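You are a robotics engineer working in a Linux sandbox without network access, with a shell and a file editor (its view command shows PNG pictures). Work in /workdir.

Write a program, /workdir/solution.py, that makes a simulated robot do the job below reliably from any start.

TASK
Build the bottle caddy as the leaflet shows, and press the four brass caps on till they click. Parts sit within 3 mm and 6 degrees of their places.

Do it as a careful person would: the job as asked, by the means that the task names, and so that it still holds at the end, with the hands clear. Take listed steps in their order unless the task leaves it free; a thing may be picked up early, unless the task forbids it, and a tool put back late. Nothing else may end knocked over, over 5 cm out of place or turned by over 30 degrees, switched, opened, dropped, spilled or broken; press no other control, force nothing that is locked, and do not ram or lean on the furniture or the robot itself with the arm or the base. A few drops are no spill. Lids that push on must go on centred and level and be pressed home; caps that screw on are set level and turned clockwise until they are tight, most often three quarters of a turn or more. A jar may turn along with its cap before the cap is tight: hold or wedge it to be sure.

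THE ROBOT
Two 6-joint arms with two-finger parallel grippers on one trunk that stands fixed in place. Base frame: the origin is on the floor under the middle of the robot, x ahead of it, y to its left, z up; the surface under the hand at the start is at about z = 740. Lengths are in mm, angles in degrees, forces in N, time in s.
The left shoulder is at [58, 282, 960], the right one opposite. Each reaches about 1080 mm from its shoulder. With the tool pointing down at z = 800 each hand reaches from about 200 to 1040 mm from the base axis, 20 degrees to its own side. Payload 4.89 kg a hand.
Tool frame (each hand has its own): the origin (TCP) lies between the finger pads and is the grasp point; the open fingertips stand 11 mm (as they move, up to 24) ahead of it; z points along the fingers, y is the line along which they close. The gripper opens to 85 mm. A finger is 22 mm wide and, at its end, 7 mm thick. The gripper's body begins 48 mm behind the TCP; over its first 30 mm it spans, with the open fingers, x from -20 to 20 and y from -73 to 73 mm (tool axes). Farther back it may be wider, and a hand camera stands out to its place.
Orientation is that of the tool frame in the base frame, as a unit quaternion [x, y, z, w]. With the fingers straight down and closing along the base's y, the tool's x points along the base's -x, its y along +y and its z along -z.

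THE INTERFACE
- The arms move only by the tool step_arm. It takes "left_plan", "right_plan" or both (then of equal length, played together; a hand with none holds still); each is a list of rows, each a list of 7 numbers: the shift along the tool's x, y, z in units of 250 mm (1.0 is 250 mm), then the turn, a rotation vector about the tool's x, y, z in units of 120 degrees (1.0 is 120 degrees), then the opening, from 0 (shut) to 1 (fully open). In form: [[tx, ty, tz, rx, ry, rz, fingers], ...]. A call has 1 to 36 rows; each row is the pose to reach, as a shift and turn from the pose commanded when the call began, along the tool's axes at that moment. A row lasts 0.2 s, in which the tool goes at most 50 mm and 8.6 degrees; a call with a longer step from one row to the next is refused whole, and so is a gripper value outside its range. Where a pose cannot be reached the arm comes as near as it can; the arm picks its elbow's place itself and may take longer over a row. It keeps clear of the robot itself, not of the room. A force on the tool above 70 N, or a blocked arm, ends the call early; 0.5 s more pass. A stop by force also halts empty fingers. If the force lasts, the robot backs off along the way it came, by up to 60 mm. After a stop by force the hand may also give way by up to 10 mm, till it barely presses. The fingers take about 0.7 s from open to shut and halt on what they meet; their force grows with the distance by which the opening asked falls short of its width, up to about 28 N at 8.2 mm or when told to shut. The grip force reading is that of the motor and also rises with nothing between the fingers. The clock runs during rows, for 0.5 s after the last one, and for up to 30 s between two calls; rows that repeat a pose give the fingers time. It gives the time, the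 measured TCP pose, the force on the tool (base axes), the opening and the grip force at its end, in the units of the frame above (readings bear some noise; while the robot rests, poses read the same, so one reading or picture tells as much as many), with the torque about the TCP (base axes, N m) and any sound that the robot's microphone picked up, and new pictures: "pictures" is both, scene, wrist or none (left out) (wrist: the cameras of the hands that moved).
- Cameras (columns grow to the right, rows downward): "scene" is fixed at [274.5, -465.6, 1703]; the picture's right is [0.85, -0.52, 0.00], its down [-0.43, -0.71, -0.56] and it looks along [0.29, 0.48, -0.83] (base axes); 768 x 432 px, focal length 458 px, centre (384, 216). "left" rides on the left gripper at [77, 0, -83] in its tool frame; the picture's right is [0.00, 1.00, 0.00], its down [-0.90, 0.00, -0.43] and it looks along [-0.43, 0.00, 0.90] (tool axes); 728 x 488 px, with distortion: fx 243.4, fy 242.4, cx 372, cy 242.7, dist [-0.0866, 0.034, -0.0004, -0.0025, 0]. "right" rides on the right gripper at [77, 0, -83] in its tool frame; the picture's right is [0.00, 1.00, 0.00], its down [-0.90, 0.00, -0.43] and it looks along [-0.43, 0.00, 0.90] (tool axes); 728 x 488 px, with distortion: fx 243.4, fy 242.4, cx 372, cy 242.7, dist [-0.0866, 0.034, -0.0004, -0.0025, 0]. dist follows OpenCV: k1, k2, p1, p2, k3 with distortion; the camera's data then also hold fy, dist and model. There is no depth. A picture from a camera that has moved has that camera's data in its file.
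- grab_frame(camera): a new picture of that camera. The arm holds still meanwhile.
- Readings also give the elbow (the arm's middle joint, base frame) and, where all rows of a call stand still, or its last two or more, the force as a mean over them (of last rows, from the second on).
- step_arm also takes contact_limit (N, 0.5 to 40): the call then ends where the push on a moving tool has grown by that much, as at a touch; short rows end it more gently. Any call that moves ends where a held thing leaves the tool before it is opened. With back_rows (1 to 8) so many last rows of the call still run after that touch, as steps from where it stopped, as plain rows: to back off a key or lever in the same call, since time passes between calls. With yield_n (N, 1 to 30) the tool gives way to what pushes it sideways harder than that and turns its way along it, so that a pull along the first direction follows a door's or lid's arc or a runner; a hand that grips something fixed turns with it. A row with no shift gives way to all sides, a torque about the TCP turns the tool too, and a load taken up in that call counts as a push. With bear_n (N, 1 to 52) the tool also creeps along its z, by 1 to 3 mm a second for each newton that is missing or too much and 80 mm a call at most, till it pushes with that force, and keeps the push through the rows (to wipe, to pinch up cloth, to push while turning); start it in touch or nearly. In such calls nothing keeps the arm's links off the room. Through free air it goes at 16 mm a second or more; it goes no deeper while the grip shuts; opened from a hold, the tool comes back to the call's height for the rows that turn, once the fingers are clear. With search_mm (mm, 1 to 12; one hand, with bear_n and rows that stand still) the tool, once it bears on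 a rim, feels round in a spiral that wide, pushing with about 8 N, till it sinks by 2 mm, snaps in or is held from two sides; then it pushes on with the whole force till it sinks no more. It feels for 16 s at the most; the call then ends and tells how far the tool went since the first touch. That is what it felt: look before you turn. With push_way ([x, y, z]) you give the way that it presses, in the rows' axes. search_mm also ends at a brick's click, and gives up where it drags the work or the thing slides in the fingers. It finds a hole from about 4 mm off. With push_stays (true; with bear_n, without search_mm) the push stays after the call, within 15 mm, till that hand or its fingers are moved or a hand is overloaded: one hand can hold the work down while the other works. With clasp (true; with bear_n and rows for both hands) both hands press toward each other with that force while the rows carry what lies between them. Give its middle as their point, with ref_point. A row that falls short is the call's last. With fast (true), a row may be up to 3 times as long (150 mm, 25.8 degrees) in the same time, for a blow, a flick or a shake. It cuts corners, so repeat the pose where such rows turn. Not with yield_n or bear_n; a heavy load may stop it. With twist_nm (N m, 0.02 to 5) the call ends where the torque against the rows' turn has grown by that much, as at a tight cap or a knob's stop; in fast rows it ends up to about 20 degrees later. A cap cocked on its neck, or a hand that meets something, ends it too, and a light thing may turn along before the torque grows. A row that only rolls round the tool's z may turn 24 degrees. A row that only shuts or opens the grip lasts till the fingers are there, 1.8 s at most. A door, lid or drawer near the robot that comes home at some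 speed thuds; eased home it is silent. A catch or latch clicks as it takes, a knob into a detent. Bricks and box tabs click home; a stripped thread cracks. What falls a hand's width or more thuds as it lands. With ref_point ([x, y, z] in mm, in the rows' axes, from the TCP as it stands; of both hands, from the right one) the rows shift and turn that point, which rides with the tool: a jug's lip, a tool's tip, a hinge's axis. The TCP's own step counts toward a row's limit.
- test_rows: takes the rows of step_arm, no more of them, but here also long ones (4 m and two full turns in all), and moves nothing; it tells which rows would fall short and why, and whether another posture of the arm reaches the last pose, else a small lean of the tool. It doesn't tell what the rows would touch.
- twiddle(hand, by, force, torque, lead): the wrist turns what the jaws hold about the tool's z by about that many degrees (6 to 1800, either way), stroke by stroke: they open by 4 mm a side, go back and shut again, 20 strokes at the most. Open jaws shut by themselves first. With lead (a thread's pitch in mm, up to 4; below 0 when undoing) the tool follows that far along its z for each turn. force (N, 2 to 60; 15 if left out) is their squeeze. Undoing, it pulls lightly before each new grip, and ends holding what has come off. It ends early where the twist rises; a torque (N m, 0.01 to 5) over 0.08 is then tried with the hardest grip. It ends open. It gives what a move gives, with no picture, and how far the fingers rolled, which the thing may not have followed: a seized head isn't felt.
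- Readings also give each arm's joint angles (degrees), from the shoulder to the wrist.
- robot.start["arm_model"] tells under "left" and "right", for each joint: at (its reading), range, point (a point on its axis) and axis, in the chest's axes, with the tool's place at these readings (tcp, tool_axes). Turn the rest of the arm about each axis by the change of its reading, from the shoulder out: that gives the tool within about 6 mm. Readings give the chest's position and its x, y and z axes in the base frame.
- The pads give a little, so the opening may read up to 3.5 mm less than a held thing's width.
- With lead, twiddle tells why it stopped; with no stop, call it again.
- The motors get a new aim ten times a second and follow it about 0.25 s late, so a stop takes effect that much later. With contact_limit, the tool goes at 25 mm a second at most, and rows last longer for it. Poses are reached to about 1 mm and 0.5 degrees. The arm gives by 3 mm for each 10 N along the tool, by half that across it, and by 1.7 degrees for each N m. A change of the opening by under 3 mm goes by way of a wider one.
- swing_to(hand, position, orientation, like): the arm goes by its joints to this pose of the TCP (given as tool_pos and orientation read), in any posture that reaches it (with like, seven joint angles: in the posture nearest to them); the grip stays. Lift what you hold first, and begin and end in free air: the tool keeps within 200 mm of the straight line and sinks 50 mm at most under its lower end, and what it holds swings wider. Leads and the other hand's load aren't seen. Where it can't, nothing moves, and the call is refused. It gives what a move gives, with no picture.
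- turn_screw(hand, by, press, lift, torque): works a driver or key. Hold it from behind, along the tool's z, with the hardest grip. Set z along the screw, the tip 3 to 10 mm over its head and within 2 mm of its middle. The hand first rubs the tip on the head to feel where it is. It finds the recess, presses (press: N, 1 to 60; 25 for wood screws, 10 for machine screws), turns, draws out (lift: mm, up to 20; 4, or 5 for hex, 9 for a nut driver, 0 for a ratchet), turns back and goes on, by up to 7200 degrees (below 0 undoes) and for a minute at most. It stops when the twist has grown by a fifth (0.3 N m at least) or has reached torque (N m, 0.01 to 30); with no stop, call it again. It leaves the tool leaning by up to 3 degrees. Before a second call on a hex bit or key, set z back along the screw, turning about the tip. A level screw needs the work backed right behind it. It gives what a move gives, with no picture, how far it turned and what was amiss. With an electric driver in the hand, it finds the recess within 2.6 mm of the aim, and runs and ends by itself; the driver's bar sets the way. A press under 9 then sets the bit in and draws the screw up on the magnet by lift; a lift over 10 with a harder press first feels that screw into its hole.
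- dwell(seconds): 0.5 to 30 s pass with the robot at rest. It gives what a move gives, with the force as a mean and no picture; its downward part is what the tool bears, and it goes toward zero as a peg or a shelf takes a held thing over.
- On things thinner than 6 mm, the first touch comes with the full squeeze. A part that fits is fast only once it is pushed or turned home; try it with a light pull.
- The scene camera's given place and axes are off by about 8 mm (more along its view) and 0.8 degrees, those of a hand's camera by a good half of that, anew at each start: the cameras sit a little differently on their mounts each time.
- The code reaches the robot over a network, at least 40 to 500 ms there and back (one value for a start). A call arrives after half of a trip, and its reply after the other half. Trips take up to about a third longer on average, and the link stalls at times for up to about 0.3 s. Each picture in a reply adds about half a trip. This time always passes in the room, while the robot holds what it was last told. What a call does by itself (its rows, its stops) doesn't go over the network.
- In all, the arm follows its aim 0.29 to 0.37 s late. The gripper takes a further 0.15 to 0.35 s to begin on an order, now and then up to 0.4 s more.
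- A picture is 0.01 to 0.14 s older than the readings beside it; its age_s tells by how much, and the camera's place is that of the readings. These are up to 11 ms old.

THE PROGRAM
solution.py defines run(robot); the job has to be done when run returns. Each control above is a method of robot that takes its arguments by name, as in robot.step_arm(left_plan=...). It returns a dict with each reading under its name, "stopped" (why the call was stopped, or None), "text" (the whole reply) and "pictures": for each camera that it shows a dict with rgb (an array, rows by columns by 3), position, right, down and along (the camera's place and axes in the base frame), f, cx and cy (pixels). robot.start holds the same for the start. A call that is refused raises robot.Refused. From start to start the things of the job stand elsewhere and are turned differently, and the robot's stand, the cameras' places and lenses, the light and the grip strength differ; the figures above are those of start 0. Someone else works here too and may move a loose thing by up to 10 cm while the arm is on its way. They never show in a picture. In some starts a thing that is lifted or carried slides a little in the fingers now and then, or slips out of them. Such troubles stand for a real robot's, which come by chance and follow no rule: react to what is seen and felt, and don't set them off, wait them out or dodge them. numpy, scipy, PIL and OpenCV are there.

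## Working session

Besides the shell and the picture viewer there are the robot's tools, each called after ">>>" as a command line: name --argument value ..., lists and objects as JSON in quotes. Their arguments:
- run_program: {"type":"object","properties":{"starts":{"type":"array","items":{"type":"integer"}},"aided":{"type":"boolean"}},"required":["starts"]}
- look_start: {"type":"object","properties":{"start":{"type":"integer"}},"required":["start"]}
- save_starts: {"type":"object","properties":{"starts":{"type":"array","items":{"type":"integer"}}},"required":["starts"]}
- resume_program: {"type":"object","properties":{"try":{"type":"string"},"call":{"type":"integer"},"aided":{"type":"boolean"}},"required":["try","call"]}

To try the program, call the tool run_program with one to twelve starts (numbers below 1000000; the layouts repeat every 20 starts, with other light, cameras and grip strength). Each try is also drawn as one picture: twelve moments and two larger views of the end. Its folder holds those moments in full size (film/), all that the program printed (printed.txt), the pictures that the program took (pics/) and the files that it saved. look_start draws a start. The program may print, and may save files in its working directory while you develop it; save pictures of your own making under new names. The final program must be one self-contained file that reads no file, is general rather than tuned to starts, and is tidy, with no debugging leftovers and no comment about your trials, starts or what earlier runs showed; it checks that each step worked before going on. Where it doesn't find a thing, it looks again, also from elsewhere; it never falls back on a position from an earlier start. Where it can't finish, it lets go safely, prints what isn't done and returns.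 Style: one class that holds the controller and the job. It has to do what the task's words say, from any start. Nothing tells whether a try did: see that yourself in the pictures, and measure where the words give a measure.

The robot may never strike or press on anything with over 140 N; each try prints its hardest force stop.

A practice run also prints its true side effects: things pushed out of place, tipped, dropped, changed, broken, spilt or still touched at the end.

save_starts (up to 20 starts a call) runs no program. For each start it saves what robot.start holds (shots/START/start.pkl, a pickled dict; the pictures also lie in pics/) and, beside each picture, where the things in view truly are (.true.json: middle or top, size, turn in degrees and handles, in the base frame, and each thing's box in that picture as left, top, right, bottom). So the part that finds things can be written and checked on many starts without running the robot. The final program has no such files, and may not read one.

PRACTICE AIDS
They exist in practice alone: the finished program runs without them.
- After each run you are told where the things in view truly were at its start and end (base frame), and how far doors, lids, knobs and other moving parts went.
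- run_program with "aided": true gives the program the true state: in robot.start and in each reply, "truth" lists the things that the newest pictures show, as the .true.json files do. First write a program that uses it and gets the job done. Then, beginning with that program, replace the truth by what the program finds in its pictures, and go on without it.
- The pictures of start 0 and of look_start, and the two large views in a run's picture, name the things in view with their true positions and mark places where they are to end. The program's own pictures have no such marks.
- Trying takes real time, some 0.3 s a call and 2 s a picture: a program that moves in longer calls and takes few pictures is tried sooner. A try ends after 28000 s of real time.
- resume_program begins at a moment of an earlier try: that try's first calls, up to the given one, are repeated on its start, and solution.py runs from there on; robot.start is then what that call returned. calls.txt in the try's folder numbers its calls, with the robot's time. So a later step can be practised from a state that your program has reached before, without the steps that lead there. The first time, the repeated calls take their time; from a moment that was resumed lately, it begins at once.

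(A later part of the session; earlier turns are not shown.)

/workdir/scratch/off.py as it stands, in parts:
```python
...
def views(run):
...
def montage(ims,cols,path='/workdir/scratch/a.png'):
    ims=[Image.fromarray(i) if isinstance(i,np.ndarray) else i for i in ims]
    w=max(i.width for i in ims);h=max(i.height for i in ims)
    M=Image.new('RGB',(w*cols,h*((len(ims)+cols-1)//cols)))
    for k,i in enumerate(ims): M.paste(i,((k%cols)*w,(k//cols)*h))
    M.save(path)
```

```bash
cd /workdir && sed -n 575,632p runs/017_start138/printed.txt | cut -c1-200; echo ...; sed -n 783,815p runs/017_start138/printed.txt | cut -c1-200
```

```text
  measure base 1 d [-0.3 -0.5 0.0 -0.0 -0.0 -0.2] n 2282 sup 0.65  
  measure short side 7 d [-0.0 -0.0 -0.8 0.5 0.1 0.1] n 88 sup 0.97  vs seat [0.3 0.3 -0.8 0.5 0.1 -0.0]
== INSTALL handle [0 0 0] t 765.1
    l 769.4 8 [607.1 47.2 907.0] yaw -72.5 d [0.9 -3.4 1.2] F [-0.6 0.3 0.0] w 20.0    
  view 104 left
    l 771.4 3 [532.0 24.1 907.2] yaw -72.5 d [-1.7 -3.7 1.4] F [-0.6 0.4 0.5] w 20.0    
  view 105 left
    l 775.2 12 [509.9 397.0 1059.4] yaw 0.1 d [0.1 -0.5 0.5] F [0.4 0.1 -0.1] w 20.0    
    l 776.4 2 [511.0 397.2 1059.3] yaw 0.1 d [1.2 -0.3 0.4] F [0.3 -0.2 0.2] w 22.7    
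  view 106 left
  measure handle 10 d [-0.6 0.6 -0.2 -0.4 -0.0 0.2] n 285 sup 0.86  
    l 778.3 4 [511.0 467.9 1003.0] yaw 0.1 d [0.7 0.7 -0.7] F [0.0 0.7 -0.5] w 22.7    
  view 107 left
  measure handle 10 d [-0.1 -0.1 -0.4 0.1 -0.0 -0.1] n 442 sup 0.85  
    l 779.8 2 [509.1 466.6 976.7] yaw 0.0 d [-1.3 -0.7 -1.6] F [-0.3 -1.1 -0.1] w 22.7    
    l 780.9 2 [510.5 466.6 978.5] yaw 0.0 d [-0.7 -1.1 -0.8] F [0.1 -0.9 0.4] w 22.7    
    l 784.4 3 [509.7 467.1 914.5] yaw 0.1 d [-1.5 -0.6 -1.9] F [-0.1 0.6 0.6] w 22.7    5
    l 785.9 2 [509.7 467.1 914.5] yaw 0.0 d [-1.5 -0.6 -1.9] F [0.0 0.1 0.2] w 8.9    
    l 787.5 4 [510.5 467.7 951.5] yaw 0.1 d [-0.7 -0.0 0.1] F [-0.2 0.0 -1.6] w 8.9    
    l 791.9 18 [546.4 105.6 1084.5] yaw 17.0 d [-2.7 -0.6 1.0] F [-0.0 -0.8 -1.7] w 8.9    
  view 108 left
  measure base 1 d [0.4 -0.4 0.0 -0.0 -0.0 0.0] n 717 sup 0.76  
  measure divider 4 d [0.7 0.4 -0.0 -0.1 -0.2 -0.1] n 94 sup 0.96  vs seat [0.6 0.2 -0.3 -0.1 -0.4 -0.3]
  measure divider 5 d [0.6 -0.0 -0.0 -0.1 -0.1 -0.0] n 73 sup 0.91  vs seat [1.2 -0.3 -0.5 -0.3 -0.4 -0.2]
    r 797.8 21 [632.9 -133.5 1031.3] yaw 109.6 d [-1.1 2.2 -2.6] F [-0.1 0.6 -0.2] w 85.0    
  view 109 right
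  grip 1 0 d [1.0 0.1 -0.1 -0.0 -0.1 0.0] n 339 sup 0.77
  grip 4 0.0 d [1.0 0.1 -0.1 -0.0 -0.1 0.0] n 339 sup 0.77
  grip 4 12.0 d [1.0 0.1 -0.1 -0.1 -0.1 0.0] n 339 sup 0.77
  grip 4 24.0 d [1.0 0.1 -0.0 -0.1 -0.1 0.0] n 339 sup 0.76
  grip 4 36.0 d [8.3 0.0 22.8 -0.0 2.3 0.0] n 349 sup 0.21
    l 801.0 6 [566.4 42.2 1035.5] yaw 17.0 d [-3.1 2.6 0.0] F [-0.1 -0.5 -1.6] w 8.9    
  view 110 left
  measure base 1 d [0.2 0.3 0.0 -0.0 -0.0 -0.0] n 1637 sup 0.77  
  measure divider 4 d [0.0 0.3 -0.0 0.1 0.1 0.2] n 161 sup 0.98  vs seat [0.6 0.5 -0.3 0.0 -0.3 -0.1]
  measure divider 5 d [0.3 0.1 -0.0 -0.1 -0.1 0.1] n 148 sup 0.98  vs seat [1.5 -0.2 -0.5 -0.4 -0.4 -0.1]
    r 803.4 2 [632.7 -132.2 1031.4] yaw 109.6 d [-1.2 3.1 -2.5] F [0.2 -0.1 -0.2] w 85.0    
  view 111 right
  grip 1 0 d [0.7 0.1 -0.4 -0.1 0.0 -0.0] n 332 sup 0.79
  grip 4 0.0 d [0.7 0.1 -0.4 -0.1 -0.0 -0.0] n 332 sup 0.79
  grip 4 12.0 d [0.7 0.1 -0.4 -0.1 -0.0 -0.0] n 332 sup 0.79
  grip 4 24.0 d [0.6 0.1 20.5 -0.1 0.1 0.0] n 343 sup 0.29
  grip 4 36.0 d [1.3 0.0 53.4 -0.0 -0.4 -0.0] n 357 sup 0.22
  INSERT handle
    l 805.9 2 [565.3 41.4 1016.8] yaw 17.0 d [-4.0 1.4 0.3] F [-0.3 -0.6 -1.8] w 8.9 rel [3.6 -2.5 92.3 -0.0 -0.1 0.2]   
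    l 807.0 2 [570.0 40.2 1016.0] yaw 17.0 d [-2.6 1.4 -0.2] F [-0.1 -0.1 -2.3] w 8.9 rel [-0.6 -0.3 91.5 -0.1 -0.0 0.2]   
    l 808.4 3 [569.9 40.2 1016.1] yaw 17.0 d [-2.7 1.4 -0.1] F [-0.0 0.1 -2.3] w 8.9 rel [-0.5 -0.4 91.6 -0.1 -0.0 0.2]   
    l 810.7 8 [572.1 38.7 1008.7] yaw 17.0 d [-0.5 -0.1 0.1] F [-0.3 0.3 -1.7] w 8.9 rel [-2.2 1.7 84.2 -0.1 -0.0 0.2]   4
    l 815.1 29 [572.6 38.5 959.8] yaw 17.0 d [-0.0 -0.3 32.4] F [0.0 1.6 -1.6] w 8.9 rel [-2.6 1.7 35.3 -0.2 -0.0 0.2] CONTACT  4
    l 816.7 4 [572.5 38.6 959.6] yaw 17.0 d [-0.1 0.1 1.3] F [-0.7 0.3 1.6] w 8.9 rel [-2.8 2.0 35.1 -0.1 0.1 0.2]   
    l 822.4 25 [572.2 38.7 959.6] yaw 17.0 d [-0.4 0.2 1.5] F [-0.5 0.5 -0.1] w 8.9 rel [-2.5 2.1 35.1 0.0 0.0 0.2]   
    l 828.1 25 [572.1 39.2 959.4] yaw 16.9 d [-0.5 0.7 1.3] F [-0.3 -0.1 -1.0] w 8.9 rel [-2.5 2.3 34.9 0.2 0.0 0.1]   
    l 829.2 12 [572.5 39.2 959.5] yaw 16.9 d [-0.1 0.7 33.3] F [0.3 0.2 -1.8] w 8.9 rel [-2.5 2.3 35.0 0.2 -0.1 0.1] CONTACT  4
    l 830.8 4 [571.6 38.7 959.3] yaw 17.0 d [-0.9 -0.5 1.3] F [0.2 0.2 2.3] w 8.9 rel [-1.9 2.3 34.8 0.1 0.0 0.2]   
    l 836.5 25 [572.3 38.2 959.4] yaw 17.0 d [-0.2 -1.0 1.6] F [-1.1 0.7 2.7] w 8.9 rel [-2.5 2.6 34.9 0.0 0.0 0.2]   
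    l 842.2 25 [572.4 38.1 959.4] yaw 17.0 d [-0.1 -1.1 1.6] F [-0.9 0.5 -0.2] w 8.9 rel [-1.9 2.7 34.9 -0.0 -0.2 0.2]   
!! 842.2 handle stuck at 34.9
  view 112 left
...
!! 1094.6 handle in rack 
== INSTALL handle [0 0 0] t 1094.6
    r 1123.7 25 [414.4 -512.8 1046.6] yaw -0.3 d [-5.6 7.2 -3.4] F [-0.1 0.8 0.5] w 85.0    
    l 1127.7 15 [608.0 51.3 908.6] yaw -72.4 d [1.3 0.7 2.8] F [-0.2 0.0 0.6] w 85.2    
  view 139 left
    l 1130.0 2 [608.1 51.5 908.7] yaw -72.4 d [1.4 0.9 2.9] F [-0.1 -0.1 0.1] w 55.1    
!! 1130.0 handle STRAIGHTEN
    l 1131.3 3 [608.2 50.8 860.8] yaw -72.4 d [1.5 0.2 -0.0] F [-0.2 0.7 0.1] w 55.1    
    l 1132.4 2 [606.9 51.4 861.0] yaw -72.4 d [1.0 0.8 0.2] F [-0.1 -0.4 -0.8] w 55.1    
    l 1135.1 2 [607.0 51.1 817.9] yaw -72.4 d [1.1 0.5 2.1] F [-0.1 0.6 -0.4] w 55.1    5
    l 1136.3 2 [607.6 50.4 815.3] yaw -72.4 d [1.7 -0.2 1.5] F [0.2 -0.9 -0.8] w 55.1    5
    l 1138.0 2 [607.5 50.4 815.4] yaw -72.4 d [1.6 -0.2 1.6] F [-0.4 0.1 -0.0] w 6.0    
    l 1139.9 6 [607.5 50.4 815.4] yaw -72.4 d [1.6 -0.2 1.6] F [0.1 0.1 -0.1] w 10.1    
    l 1141.4 2 [607.5 50.4 815.4] yaw -72.4 d [1.6 -0.2 1.6] F [-0.1 0.1 0.1] w 20.0    
    l 1143.2 5 [606.6 50.0 883.8] yaw -72.4 d [0.7 -0.6 0.0] F [0.1 0.1 0.2] w 20.0    
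    l 1144.3 2 [607.7 49.7 905.5] yaw -72.4 d [1.0 -0.9 -0.3] F [0.2 0.1 0.4] w 20.0    
  view 140 left
    l 1146.3 3 [531.4 25.7 906.7] yaw -72.4 d [-2.8 -2.1 0.9] F [-0.3 0.4 -0.4] w 20.0    
  view 141 left
    l 1148.5 2 [531.7 25.8 906.6] yaw -72.4 d [-2.5 -2.0 0.8] F [-0.0 0.2 -0.1] w 54.8    
!! 1148.5 handle STRAIGHTEN
    l 1149.9 3 [533.1 26.1 861.9] yaw -72.4 d [-1.1 -1.7 1.1] F [0.1 0.4 0.4] w 54.8    
    l 1151.0 2 [535.2 27.1 861.2] yaw -72.4 d [0.3 -1.8 1.1] F [0.3 1.3 -0.3] w 54.8    
    l 1153.7 2 [534.9 27.1 812.7] yaw -72.4 d [-0.0 -1.8 -2.4] F [0.2 0.4 0.2] w 54.8    5
    l 1154.9 2 [535.2 28.4 816.9] yaw -72.4 d [0.3 -0.5 -1.3] F [0.0 0.5 -0.2] w 54.8    5
    l 1156.8 2 [534.7 28.2 817.0] yaw -72.5 d [-0.2 -0.7 -1.2] F [-0.9 -0.3 0.1] w 5.8    
    l 1158.7 6 [534.7 28.1 817.2] yaw -72.5 d [-0.2 -0.8 -1.0] F [-0.8 -0.1 0.0] w 9.9    
    l 1160.3 2 [534.7 28.1 817.2] yaw -72.5 d [-0.2 -0.8 -1.0] F [-0.0 -0.1 0.2] w 20.1    
    l 1162.0 5 [535.4 28.1 888.8] yaw -72.5 d [0.5 -0.8 0.6] F [-0.3 0.0 -0.7] w 20.1    
    l 1163.2 2 [535.1 27.1 907.2] yaw -72.5 d [0.9 -0.7 1.4] F [-0.1 0.2 -0.5] w 20.1    
  view 142 left
    l 1167.0 12 [512.0 395.5 1059.8] yaw 0.1 d [0.9 -1.7 1.4] F [0.1 -1.0 0.8] w 20.1    
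    l 1168.7 2 [512.1 395.5 1059.7] yaw 0.1 d [1.0 -1.7 1.3] F [0.0 0.2 -0.0] w 22.5    
```

```bash
cd /workdir/scratch && cat u5.py; cat off.py | head -60; sed -n 440,545p ../runs/017_start122/printed.txt | grep -v "^    [lr] " | cut -c1-160
```

```text
from t43 import *
ims=[]
for run,ii in (('014_start103',(82,83)),('014_start106',(89,90))):
    V=views(run)
    for i in ii:
        v=V[i]; im=Image.fromarray(np.clip((v.rgb/255.)**0.7*255,0,255).astype(np.uint8)); ims.append(im)
montage(ims,2)
import sys,glob,pickle,json,re,importlib
sys.path.insert(0,'/workdir')
import numpy as np,cv2
from PIL import Image,ImageDraw
from types import SimpleNamespace
np.set_printoptions(precision=2,suppress=True,linewidth=200)
def views(run):
    run='/workdir/runs/'+run
    M=pickle.load(open(run+'/metas.pkl','rb'))
    files={h:sorted(glob.glob(f'{run}/pics/*_{h}.png'),key=lambda f:int(f.split('/')[-1].split('_')[0])) for h in('left','right')}
    out=[]
    class V(SimpleNamespace):
        def __getattr__(s,k):
            if k=='rgb': s.rgb=np.array(Image.open(s.file).convert('RGB')); return s.rgb
            raise AttributeError(k)
    k={'left':0,'right':0}
    cnt={h:sum(m['hand']==h for m in M) for h in k}
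    for h in k: k[h]=len(files[h])-cnt[h]
    for i,m in enumerate(M):
        v=V(**m);v.index=i;v.file=files[m['hand']][k[m['hand']]];k[m['hand']]+=1;out.append(v)
    return out
def truth(start):
    T=json.load(open(f'/workdir/shots/{start%20}/pics/000_scene.true.json'))['things']; return T
def overlay(S,view,items,others=(),scale=1,crop=None):
    im=Image.fromarray(view.rgb)
    crop=crop or (0,0,728,488)
    im=im.crop(crop);im=im.resize((int(im.width*scale),int(im.height*scale)),Image.BICUBIC);d=ImageDraw.Draw(im)
    for k,(form,T) in enumerate(items):
        e=S.visible_edges(view,form,T,others)
        for u,v in (e.pixels-crop[:2]+0.5)*scale: d.rectangle([u-.5,v-.5,u+.4,v+.4],fill=[(0,255,0),(255,0,255),(0,255,255),(255,0,0)][k%4])
    return im
def montage(ims,cols,path='/workdir/scratch/a.png'):
    ims=[Image.fromarray(i) if isinstance(i,np.ndarray) else i for i in ims]
    w=max(i.width for i in ims);h=max(i.height for i in ims)
    M=Image.new('RGB',(w*cols,h*((len(ims)+cols-1)//cols)))
    for k,i in enumerate(ims): M.paste(i,((k%cols)*w,(k//cols)*h))
    M.save(path)
  view 84 right
  grip 1 0 d [-0.5 -0.0 0.4 -0.0 -0.2 -0.0] n 79 sup 0.05
  grip 4 0.0 d [-4.8 -0.0 7.2 0.0 -14.7 0.0] n 112 sup 0.36
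  grip 4 12.0 d [-2.3 0.0 26.3 -0.0 0.1 -0.0] n 68 sup 0.31
  grip 4 24.0 d [-2.9 0.0 26.9 -0.0 -0.4 -0.0] n 63 sup 0.31
  grip 4 36.0 d [-5.7 -0.0 23.7 0.0 -6.2 -0.0] n 82 sup 0.45
!! 654.6 long side stuck at 38.7
  view 85 left
  view 86 right
  grip 1 0 d [-0.2 -0.0 0.1 -0.0 -0.2 -0.0] n 71 sup 0.09
  grip 4 0.0 d [1.7 0.0 9.5 -0.0 -14.0 0.0] n 103 sup 0.38
  grip 4 12.0 d [-3.4 0.0 27.5 -0.0 0.1 -0.0] n 63 sup 0.31
  grip 4 24.0 d [-4.0 0.0 28.2 0.0 -0.6 -0.0] n 63 sup 0.32
  grip 4 36.0 d [-3.9 -0.0 28.4 0.0 -0.6 -0.0] n 63 sup 0.32
!! 684.0 long side stuck at 38.5
  view 87 left
  view 88 right
  grip 1 0 d [0.6 0.0 0.7 -0.0 0.4 0.0] n 73 sup 0.16
  grip 4 0.0 d [1.7 -0.0 7.8 -0.0 -14.4 0.0] n 117 sup 0.36
  grip 4 12.0 d [6.7 0.0 24.6 -0.0 0.1 0.0] n 64 sup 0.33
  grip 4 24.0 d [6.9 0.0 25.0 -0.0 -0.1 0.0] n 64 sup 0.35
  grip 4 36.0 d [1.8 0.0 37.0 -0.0 1.0 0.0] n 61 sup 0.10
!! 704.7 long side stuck at 38.2
  view 89 left
  view 90 right
  grip 1 0 d [0.2 -0.0 0.3 -0.0 0.0 -0.0] n 72 sup 0.05
  grip 4 0.0 d [0.1 0.0 8.3 -0.0 -13.7 0.0] n 106 sup 0.39
  grip 4 12.0 d [0.7 0.0 26.0 -0.0 0.6 0.0] n 66 sup 0.25
  grip 4 24.0 d [-5.2 -0.0 27.2 0.0 -0.4 -0.0] n 63 sup 0.35
  grip 4 36.0 d [-2.8 -0.0 27.7 0.0 -0.6 -0.0] n 66 sup 0.33
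!! 726.5 long side stuck at 38.5
  view 91 left
  view 92 right
  grip 1 0 d [0.3 0.0 1.1 -0.0 0.6 -0.0] n 79 sup 0.11
  grip 4 0.0 d [1.3 -0.0 8.3 -0.0 -14.2 0.0] n 111 sup 0.39
  grip 4 12.0 d [0.6 0.0 25.9 -0.0 -0.0 -0.0] n 66 sup 0.31
  grip 4 24.0 d [0.8 0.0 26.2 -0.0 -0.2 -0.0] n 65 sup 0.31
  grip 4 36.0 d [0.7 -0.0 26.4 0.0 -0.3 -0.0] n 65 sup 0.31
!! 731.1 long side TROUBLE the long side did not go in
Trouble: the long side did not go in.
!! 736.8 long side relay long side early limit 0 0s left [2 -0 74] z[-0.0 0.0 -1.0] t6 o0 c0.0 to [559 295 750] yaw 180 tilt 0 c1.1
  view 93 left
  view 94 right
  grip 1 0 d [2.3 -0.0 2.7 -0.0 -2.6 -0.0] n 239 sup 0.12
  grip 4 0.0 d [-4.3 -0.0 10.7 -0.0 -5.8 0.0] n 238 sup 0.19
  grip 4 12.0 d [16.0 -0.0 21.0 0.0 0.6 -0.0] n 251 sup 0.35
  grip 4 24.0 d [16.1 -0.0 26.0 0.0 0.4 -0.0] n 121 sup 0.41
  grip 4 36.0 d [16.2 0.0 26.0 0.0 0.5 -0.0] n 121 sup 0.41
  INSERT long side
  view 95 left
  view 96 right
  grip 1 0 d [-1.6 0.0 -5.0 -0.1 -0.8 -0.0] n 87 sup 0.99
!! 761.8 long side slid [-1.6 -5.0 -0.8]
  INSERTED 15
```

```bash
cd /workdir/scratch && export OMP_NUM_THREADS=1 && cat > u9.py <<'E'
from off import *
ims=[]
for run,ii in (('017_start122',(80,82,94)),('017_start138',(111,112,113))):
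    V=views(run)
    for i in ii:
        v=V[i]; im=Image.fromarray(np.clip((v.rgb/255.)**0.8*255,0,255).astype(np.uint8)); ims.append(im)
montage(ims,3)
E
python u9.py
```

```text
(no output)
```

View /workdir/scratch/a.png

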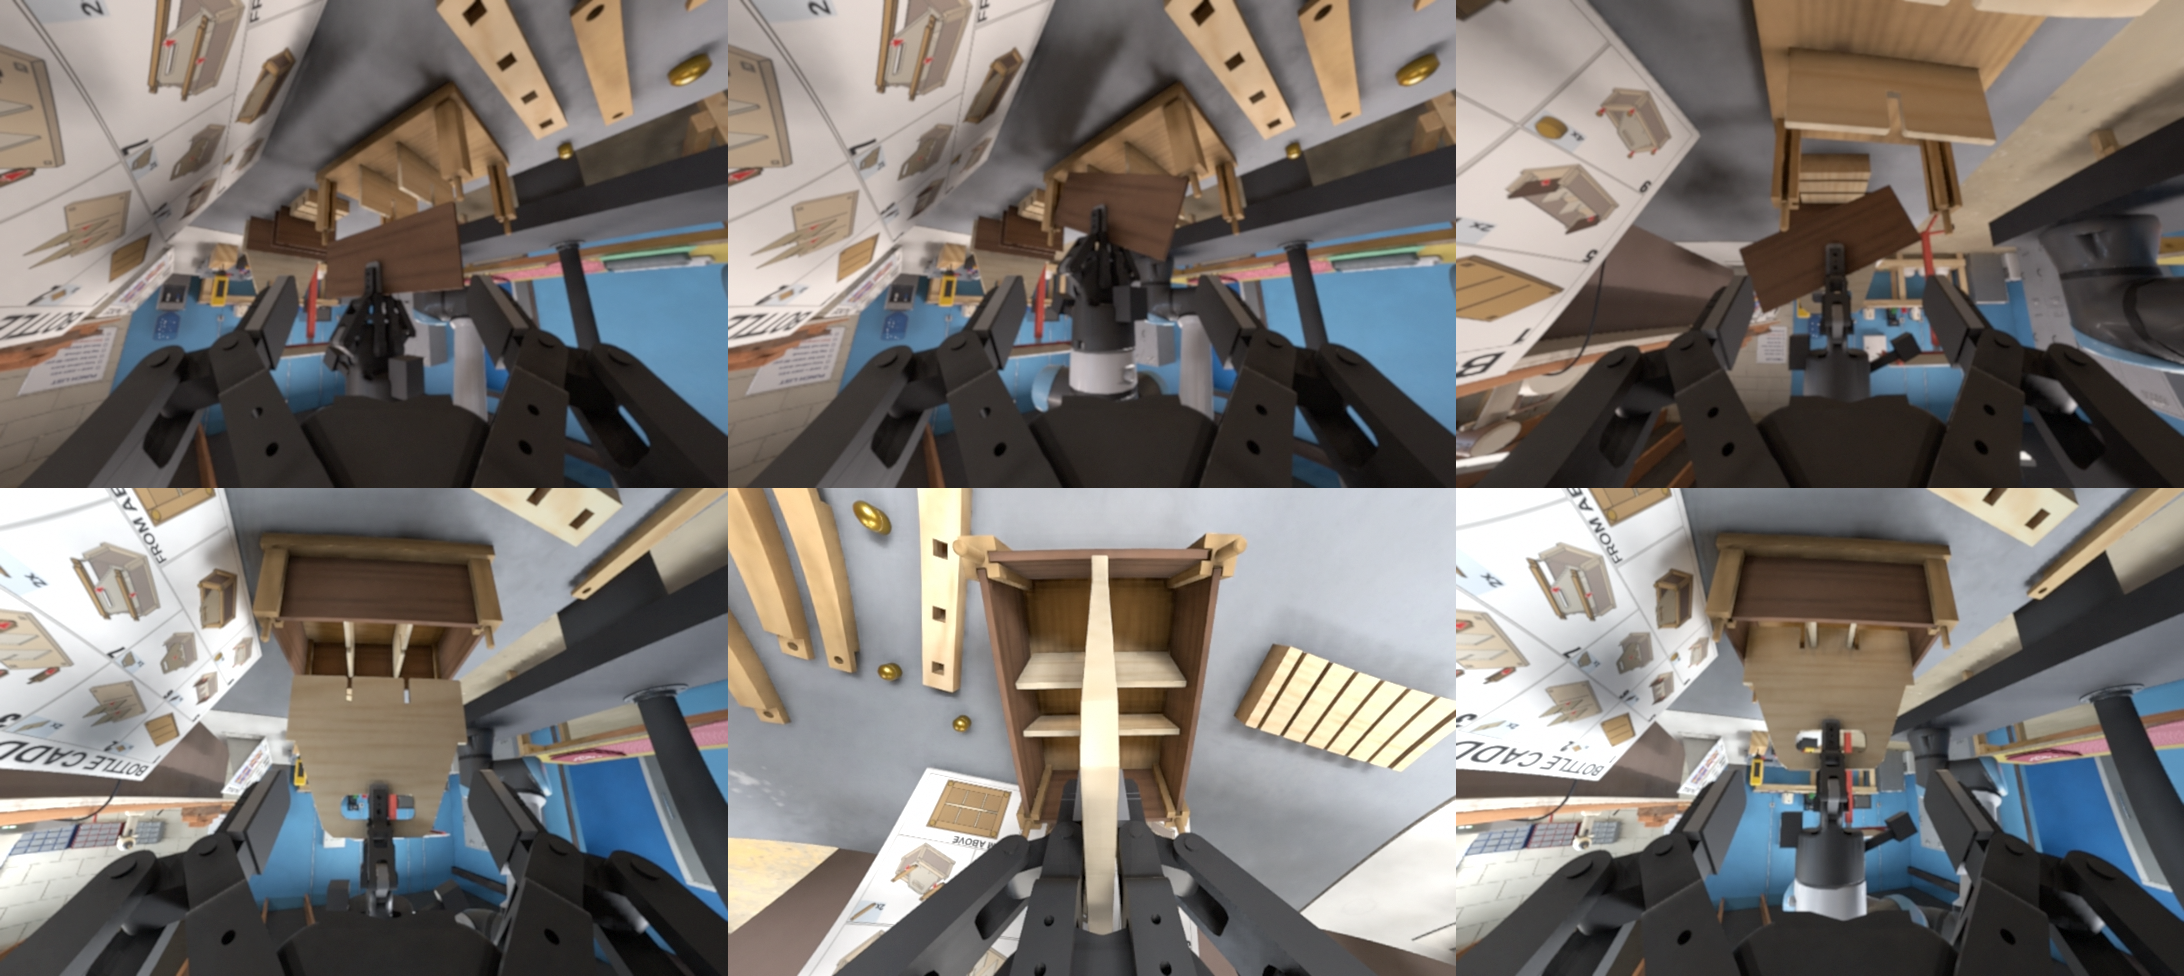

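```bash
cd /workdir/scratch && export OMP_NUM_THREADS=1 && cat > u9.py <<'E'
from off import *
ims=[]
V=views('017_start138')
for i,c in ((111,(250,90,510,250)),(113,(250,90,510,250)),(110,(240,100,500,260)),(112,(240,100,500,260))):
    v=V[i]; im=Image.fromarray(np.clip((v.rgb/255.)**0.8*255,0,255).astype(np.uint8)).crop(c).resize((780,480),Image.BICUBIC); ims.append(im)
montage(ims,2)
E
python u9.py; sed -n 632,724p ../runs/017_start138/printed.txt | grep -v "^  view\|grip 4" | cut -c1-170 | awk 'NR<30'; sed -n 815,870p ../runs/017_start138/printed.txt | grep "measure\|rel\|grip 1" | cut -c1-170
```

```text
  grip 1 0 d [0.8 0.1 -0.9 -0.2 -0.8 0.1] n 313 sup 0.68
  grip 1 34.91088120634993 d [-0.8 0.0 34.3 -0.0 -0.6 0.0] n 200 sup 0.15
    l 844.9 2 [572.2 38.3 965.5] yaw 17.0 d [-0.3 -0.9 -0.7] F [0.1 0.3 -3.0] w 8.9 rel [-2.0 2.8 41.0 0.1 -0.1 0.2]   
    l 846.0 2 [569.1 38.8 964.3] yaw 16.9 d [-0.2 -1.2 -0.5] F [0.6 0.2 -2.4] w 8.9 rel [0.7 0.8 39.8 -0.1 -0.0 0.1]   
    l 847.1 2 [569.5 39.3 964.8] yaw 17.0 d [0.1 -1.3 -0.2] F [-0.3 -1.1 -2.0] w 8.9 rel [0.4 0.0 40.3 -0.2 -0.1 0.2]   
    l 848.5 3 [569.5 39.2 964.8] yaw 17.0 d [0.1 -1.4 -0.2] F [0.3 -0.5 -1.8] w 8.9 rel [0.5 0.1 40.3 -0.2 -0.1 0.2]   
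    l 850.8 8 [568.7 39.8 959.6] yaw 17.0 d [-0.7 -0.8 2.7] F [1.1 -0.4 -2.3] w 8.9 rel [1.1 -0.4 35.1 -0.1 -0.2 0.2] CONTACT  4
    l 852.3 4 [568.9 39.7 959.5] yaw 17.0 d [0.2 -0.1 1.4] F [0.8 -0.2 1.5] w 8.9 rel [0.9 -0.5 35.0 -0.2 -0.1 0.2]   
    l 858.0 25 [568.9 39.0 959.7] yaw 17.0 d [0.2 -0.8 1.7] F [0.3 0.5 3.0] w 8.9 rel [1.1 -0.2 35.2 -0.4 -0.1 0.2]   
    l 863.7 25 [569.6 39.8 959.2] yaw 17.0 d [0.9 0.0 1.2] F [1.1 -0.4 2.4] w 8.9 rel [0.3 0.2 34.7 -0.0 -0.2 0.2]   
!! 863.7 handle stuck at 34.7
  grip 1 0 d [1.0 0.0 -0.4 -0.1 -0.4 0.0] n 301 sup 0.68
  grip 1 34.710881206349995 d [0.5 0.1 33.6 -0.1 -0.1 0.0] n 214 sup 0.20
    l 866.3 2 [569.5 39.7 965.5] yaw 17.0 d [0.8 -0.1 -0.9] F [-0.1 -1.0 -2.5] w 8.9 rel [0.3 -0.4 41.0 -0.2 -0.1 0.2]   
    l 867.4 2 [570.1 39.2 965.1] yaw 16.9 d [0.4 0.4 0.5] F [0.2 0.3 -1.0] w 8.9 rel [-0.4 0.7 40.6 -0.1 -0.0 0.1]   
    l 868.8 3 [570.1 39.2 965.0] yaw 17.0 d [0.4 0.4 0.4] F [-0.4 1.1 -1.8] w 8.9 rel [-0.4 0.7 40.5 -0.1 -0.0 0.2]   
    l 871.0 9 [569.9 38.6 959.7] yaw 16.9 d [0.2 -0.2 3.6] F [-0.1 0.4 -1.8] w 8.9 rel [0.0 1.5 35.2 -0.0 -0.1 0.1] CONTACT  4
    l 872.5 4 [570.0 38.8 959.5] yaw 17.0 d [0.1 0.2 1.3] F [0.2 0.7 1.9] w 8.9 rel [-0.1 1.7 35.0 0.1 -0.1 0.2]   
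    l 878.3 25 [569.6 39.7 959.2] yaw 17.0 d [-0.3 1.1 1.2] F [0.7 0.2 2.9] w 8.9 rel [0.5 1.3 34.7 0.3 -0.2 0.2]   
    l 884.0 25 [569.0 39.6 959.2] yaw 16.9 d [-0.9 1.0 1.5] F [0.4 -0.1 3.4] w 8.9 rel [0.8 1.6 34.7 0.5 -0.1 0.1]   
!! 884.0 handle stuck at 34.7
  grip 1 0 d [0.7 0.1 -0.4 -0.2 0.1 -0.0] n 296 sup 0.67
  grip 1 34.71623798373855 d [0.6 -0.0 34.3 0.0 0.5 -0.0] n 201 sup 0.14
    l 886.6 2 [569.3 39.4 965.5] yaw 16.9 d [-0.6 0.8 -0.5] F [-0.1 -0.3 -1.7] w 8.9 rel [0.2 1.6 41.0 0.4 -0.0 0.1]   
    l 887.8 2 [569.0 41.5 964.1] yaw 16.9 d [0.0 0.4 -0.4] F [0.3 -1.0 -2.3] w 8.9 rel [0.2 -0.5 39.6 0.3 -0.1 0.1]   
    l 889.1 3 [569.0 41.7 964.4] yaw 16.8 d [0.0 0.6 -0.1] F [0.2 -1.2 -2.0] w 8.9 rel [0.1 -0.7 39.9 0.3 -0.1 0.0]   
    l 891.2 8 [569.4 41.8 959.5] yaw 16.8 d [0.4 0.7 2.9] F [0.3 -0.1 -2.4] w 8.9 rel [-0.4 -1.4 35.0 0.1 -0.1 0.0] CONTACT  4
    l 892.7 4 [569.2 42.5 959.5] yaw 16.9 d [-0.2 0.7 1.5] F [0.7 -1.2 2.1] w 8.9 rel [-0.6 -1.4 35.0 0.4 -0.0 0.1]   
    l 898.5 25 [568.7 41.3 959.3] yaw 16.8 d [-0.7 -0.5 1.3] F [0.4 -0.1 2.6] w 8.9 rel [0.8 -0.8 34.8 0.2 -0.2 0.0]   
  measure handle 10 d [-0.8 -0.2 -0.2 -0.2 -0.0 0.0] n 285 sup 0.86  
  measure handle 10 d [0.2 0.2 0.1 0.0 -0.0 0.0] n 442 sup 0.84  
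  measure base 1 d [0.2 -0.4 0.0 -0.0 -0.0 -0.1] n 690 sup 0.74  
  measure divider 4 d [0.9 -0.0 -0.0 -0.1 -0.3 -0.1] n 94 sup 0.92  vs seat [0.9 -0.0 -0.0 -0.1 -0.3 -0.1]
  measure divider 5 d [0.4 -0.1 -0.0 -0.1 -0.1 0.1] n 74 sup 0.51  vs seat [0.4 -0.1 -0.0 -0.1 -0.1 0.1]
  grip 1 0 d [0.9 0.0 -0.2 -0.0 -0.1 -0.0] n 339 sup 0.85
  measure base 1 d [0.0 0.3 0.0 -0.0 -0.0 0.0] n 1611 sup 0.76  
  measure divider 4 d [0.3 0.1 -0.0 0.0 -0.0 0.1] n 161 sup 0.98  vs seat [1.2 0.1 0.0 -0.1 -0.3 -0.0]
  measure divider 5 d [0.7 -0.1 -0.0 -0.1 -0.2 -0.2] n 146 sup 0.91  vs seat [1.1 -0.1 0.0 -0.2 -0.3 -0.0]
  grip 1 0 d [0.8 0.0 0.1 -0.1 0.0 -0.0] n 333 sup 0.80
    l 1195.8 2 [569.7 39.7 1018.4] yaw 17.5 d [-1.3 -0.8 0.2] F [0.1 0.5 -3.2] w 8.6 rel [1.3 0.5 92.2 0.0 0.1 -0.0]   
    l 1197.0 2 [571.0 40.1 1019.1] yaw 17.5 d [-0.6 -0.8 1.0] F [-0.6 -0.7 -2.0] w 8.6 rel [-0.1 0.5 92.9 0.0 0.1 -0.0]   
    l 1198.3 3 [570.9 40.0 1019.1] yaw 17.5 d [-0.7 -0.9 1.0] F [-0.0 -0.1 -2.1] w 8.6 rel [0.0 0.5 92.9 0.0 0.1 -0.0]   
    l 1200.8 9 [572.6 39.8 1009.8] yaw 17.5 d [1.0 -1.1 0.6] F [-0.8 -0.1 -1.3] w 8.6 rel [-1.5 1.2 83.6 0.0 0.1 -0.0]   4
    l 1207.2 28 [572.4 39.7 930.1] yaw 17.5 d [0.8 -1.2 1.5] F [0.2 0.0 -2.1] w 8.6 rel [-1.3 1.3 3.9 0.0 0.1 -0.0]   4
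    l 1208.9 10 [571.6 40.4 926.4] yaw 17.5 d [-0.0 -0.5 7.7] F [0.8 -0.4 -2.0] w 8.6 rel [-0.8 0.4 0.2 0.0 0.1 -0.0] CONTACT  4
  measure base 1 d [-0.6 0.2 0.0 -0.0 0.0 0.1] n 1136 sup 0.72  
  measure handle 10 d [-0.4 -0.9 0.2 -0.3 0.1 0.4] n 226 sup 0.73  vs seat [-0.5 -2.0 0.2 -0.3 0.1 0.5]
  measure long rail 15 d [0.7 -0.2 -0.6 0.0 0.0 -0.0] n 234 sup 0.98  
  measure long rail 15 d [-0.0 0.1 -0.5 0.0 -0.0 -0.0] n 457 sup 0.96  
```

View /workdir/scratch/a.png

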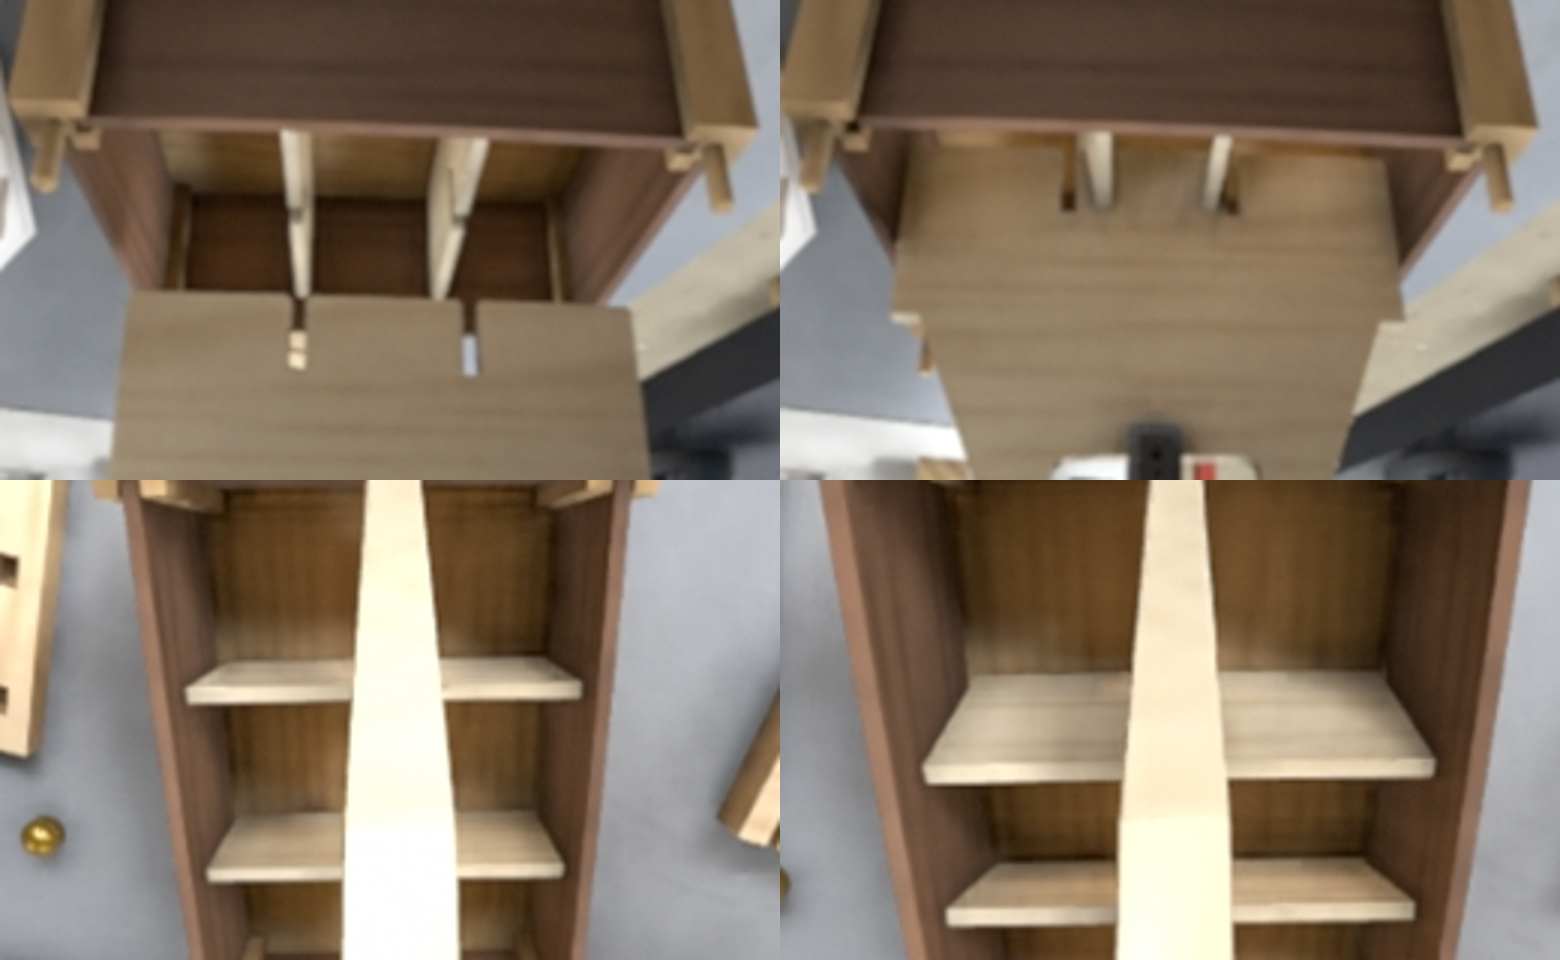

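```bash
cd /workdir/scratch && cat ed.py t43.py resume.py; sed -n 1,60p ../src/a_geometry.py; grep -n "measure_grip" ../src/*.py mock.py
```

```text
def sub(path,a,b):
    path='/workdir/src/'+path; s=open(path).read(); assert s.count(a)==1,(path,a,s.count(a)); open(path,'w').write(s.replace(a,b))
A,V,D,Y,C,J,L='a_geometry.py b_vision.py b2_design.py b3_stray.py c_motion.py d_job.py dev_log.py'.split()
# replay of traces in real runs: t43.py RUN [kind]
from off import *
import solution as S,time
def state(run,v,cls=None):
    n=int(run.split('start')[1])%20
    c=(cls or S.Dev)(SimpleNamespace(start=pickle.load(open(f'/workdir/shots/{n}/start.pkl','rb')),Refused=KeyError))
    for t,(k,P,G,seat),(h,lost) in zip(c.things,v.things,v.holders):
        t.pose=P; t.seat=seat; t.holder=None if h is None else c.things[h]; t.lost=lost
    c.calibrated=True; return c
def traces(run):
    V=views(run)
    for l in open(f'/workdir/runs/{run}/printed.txt'):
        m=re.match(r'!! \S+ .*? trace (.*?) (\d+) views (\d+)\+(\d+) (.*)',l)
        if m: yield m[1],int(m[2]),V[int(m[3]):int(m[3])+int(m[4])],m[5]
if __name__=='__main__':
  for run in sys.argv[2:]:
    for kind,num,vs,old in traces(run):
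        if sys.argv[1] not in kind and sys.argv[1]!='all': continue
        c=state(run,vs[-1]); part=c.things[num]; c.lose(part); c.metas=[vars(v) for v in vs]
        print(run,'OLD',old); f=c.trace(part,vs); c.put(part,f.pose)
        if f.support>0.6:
          for other in c.known(part,*c.furniture.values()):
            points, others = S.placed(other.pose, other.form.skin), c.obstacles(other)
            if S.gap(points, S.bodies_of(part.form, part.pose), 100) < 100:
                g=S.fit(S.clearest(vs, points, others, 3), other.form, other.pose, (2, 2, 1, 1, 1, 1), others)
                if g.support<0.6: print('     neighbour',other.kind,other.number,other.holder and other.holder.kind,'n%d s%.2f'%(g.count,g.support))
import sys,pickle,base64,zlib
run,t=sys.argv[1],float(sys.argv[2])
st=pickle.load(open(f'/workdir/runs/{run}/states.pkl','rb')); k=max(x for x in st if x<=t+0.05)
open('/workdir/solution.py','a').write('\nSTATE=%r\n'%base64.b64encode(zlib.compress(st[k])))
L=[l.split() for l in open(f'/workdir/runs/{run}/calls.txt') if l.split()[0].isdigit()]
print(k,[l for l in L if abs(float(l[1])-k)<1.2])
"""Builds the bottle caddy of the leaflet with two arms.

Every part has a known shape. It is found by fitting that shape's edges to the
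pictures of the hand cameras, which are first calibrated on the caddy's base.
Poses are 4 x 4 matrices; lengths are in mm, angles in degrees, forces in N.
"""
from functools import lru_cache
from itertools import combinations, islice, product
from types import SimpleNamespace

import cv2
import numpy as np
from scipy.ndimage import distance_transform_edt, gaussian_filter1d
from scipy.spatial import ConvexHull, cKDTree
from scipy.spatial.transform import Rotation

TABLE = 740.0
HANDS = ("left", "right")
OTHER = {"left": "right", "right": "left"}
SIDE = {"left": 1, "right": -1}
SQUARE = ((-1, -1), (1, -1), (1, 1), (-1, 1))


# ---------------------------------------------------------------- poses

def pose(position=(0, 0, 0), yaw=0.0, pitch=0.0, roll=0.0):
    matrix = np.eye(4)
    matrix[:3, :3] = Rotation.from_euler("ZYX", [yaw, pitch, roll], degrees=True).as_matrix()
    matrix[:3, 3] = position
    return matrix


def nudge(delta):
    """The pose given by a shift and a rotation vector."""
    matrix = np.eye(4)
    matrix[:3, :3] = Rotation.from_rotvec(delta[3:6], degrees=True).as_matrix()
    matrix[:3, 3] = delta[:3]
    return matrix


def inverse(matrix):
    return np.linalg.inv(matrix)


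def offset(start, end):
    """Shift and rotation vector from one pose to another, in the axes of the first."""
    step = inverse(start) @ end
    return np.r_[step[:3, 3], Rotation.from_matrix(step[:3, :3]).as_rotvec(degrees=True)]


def placed(matrix, points):
    return np.asarray(points, float) @ matrix[:3, :3].T + matrix[:3, 3]


def shifted(matrix, shift):
    return pose(shift) @ matrix


def raised(matrix, height):
    return pose((0, 0, height)) @ matrix
../src/d_job.py:233:    def measure_grip(self, views, part, tool, widen, slide):
../src/d_job.py:249:        found = surest(self.measure_grip(views, part, tool, 1, slide) for slide in ((0, felt) if 3 < felt < depth - 12 else (0,)))
../src/d_job.py:251:            wider = surest(self.measure_grip(views, part, tool, 4, slide) for slide in np.arange(0, np.clip(depth, 1, 40), 12))
../src/dev_log.py:62:    def measure_grip(self,views,part,tool,widen,slide):
../src/dev_log.py:63:        f=super().measure_grip(views,part,tool,widen,slide)
```

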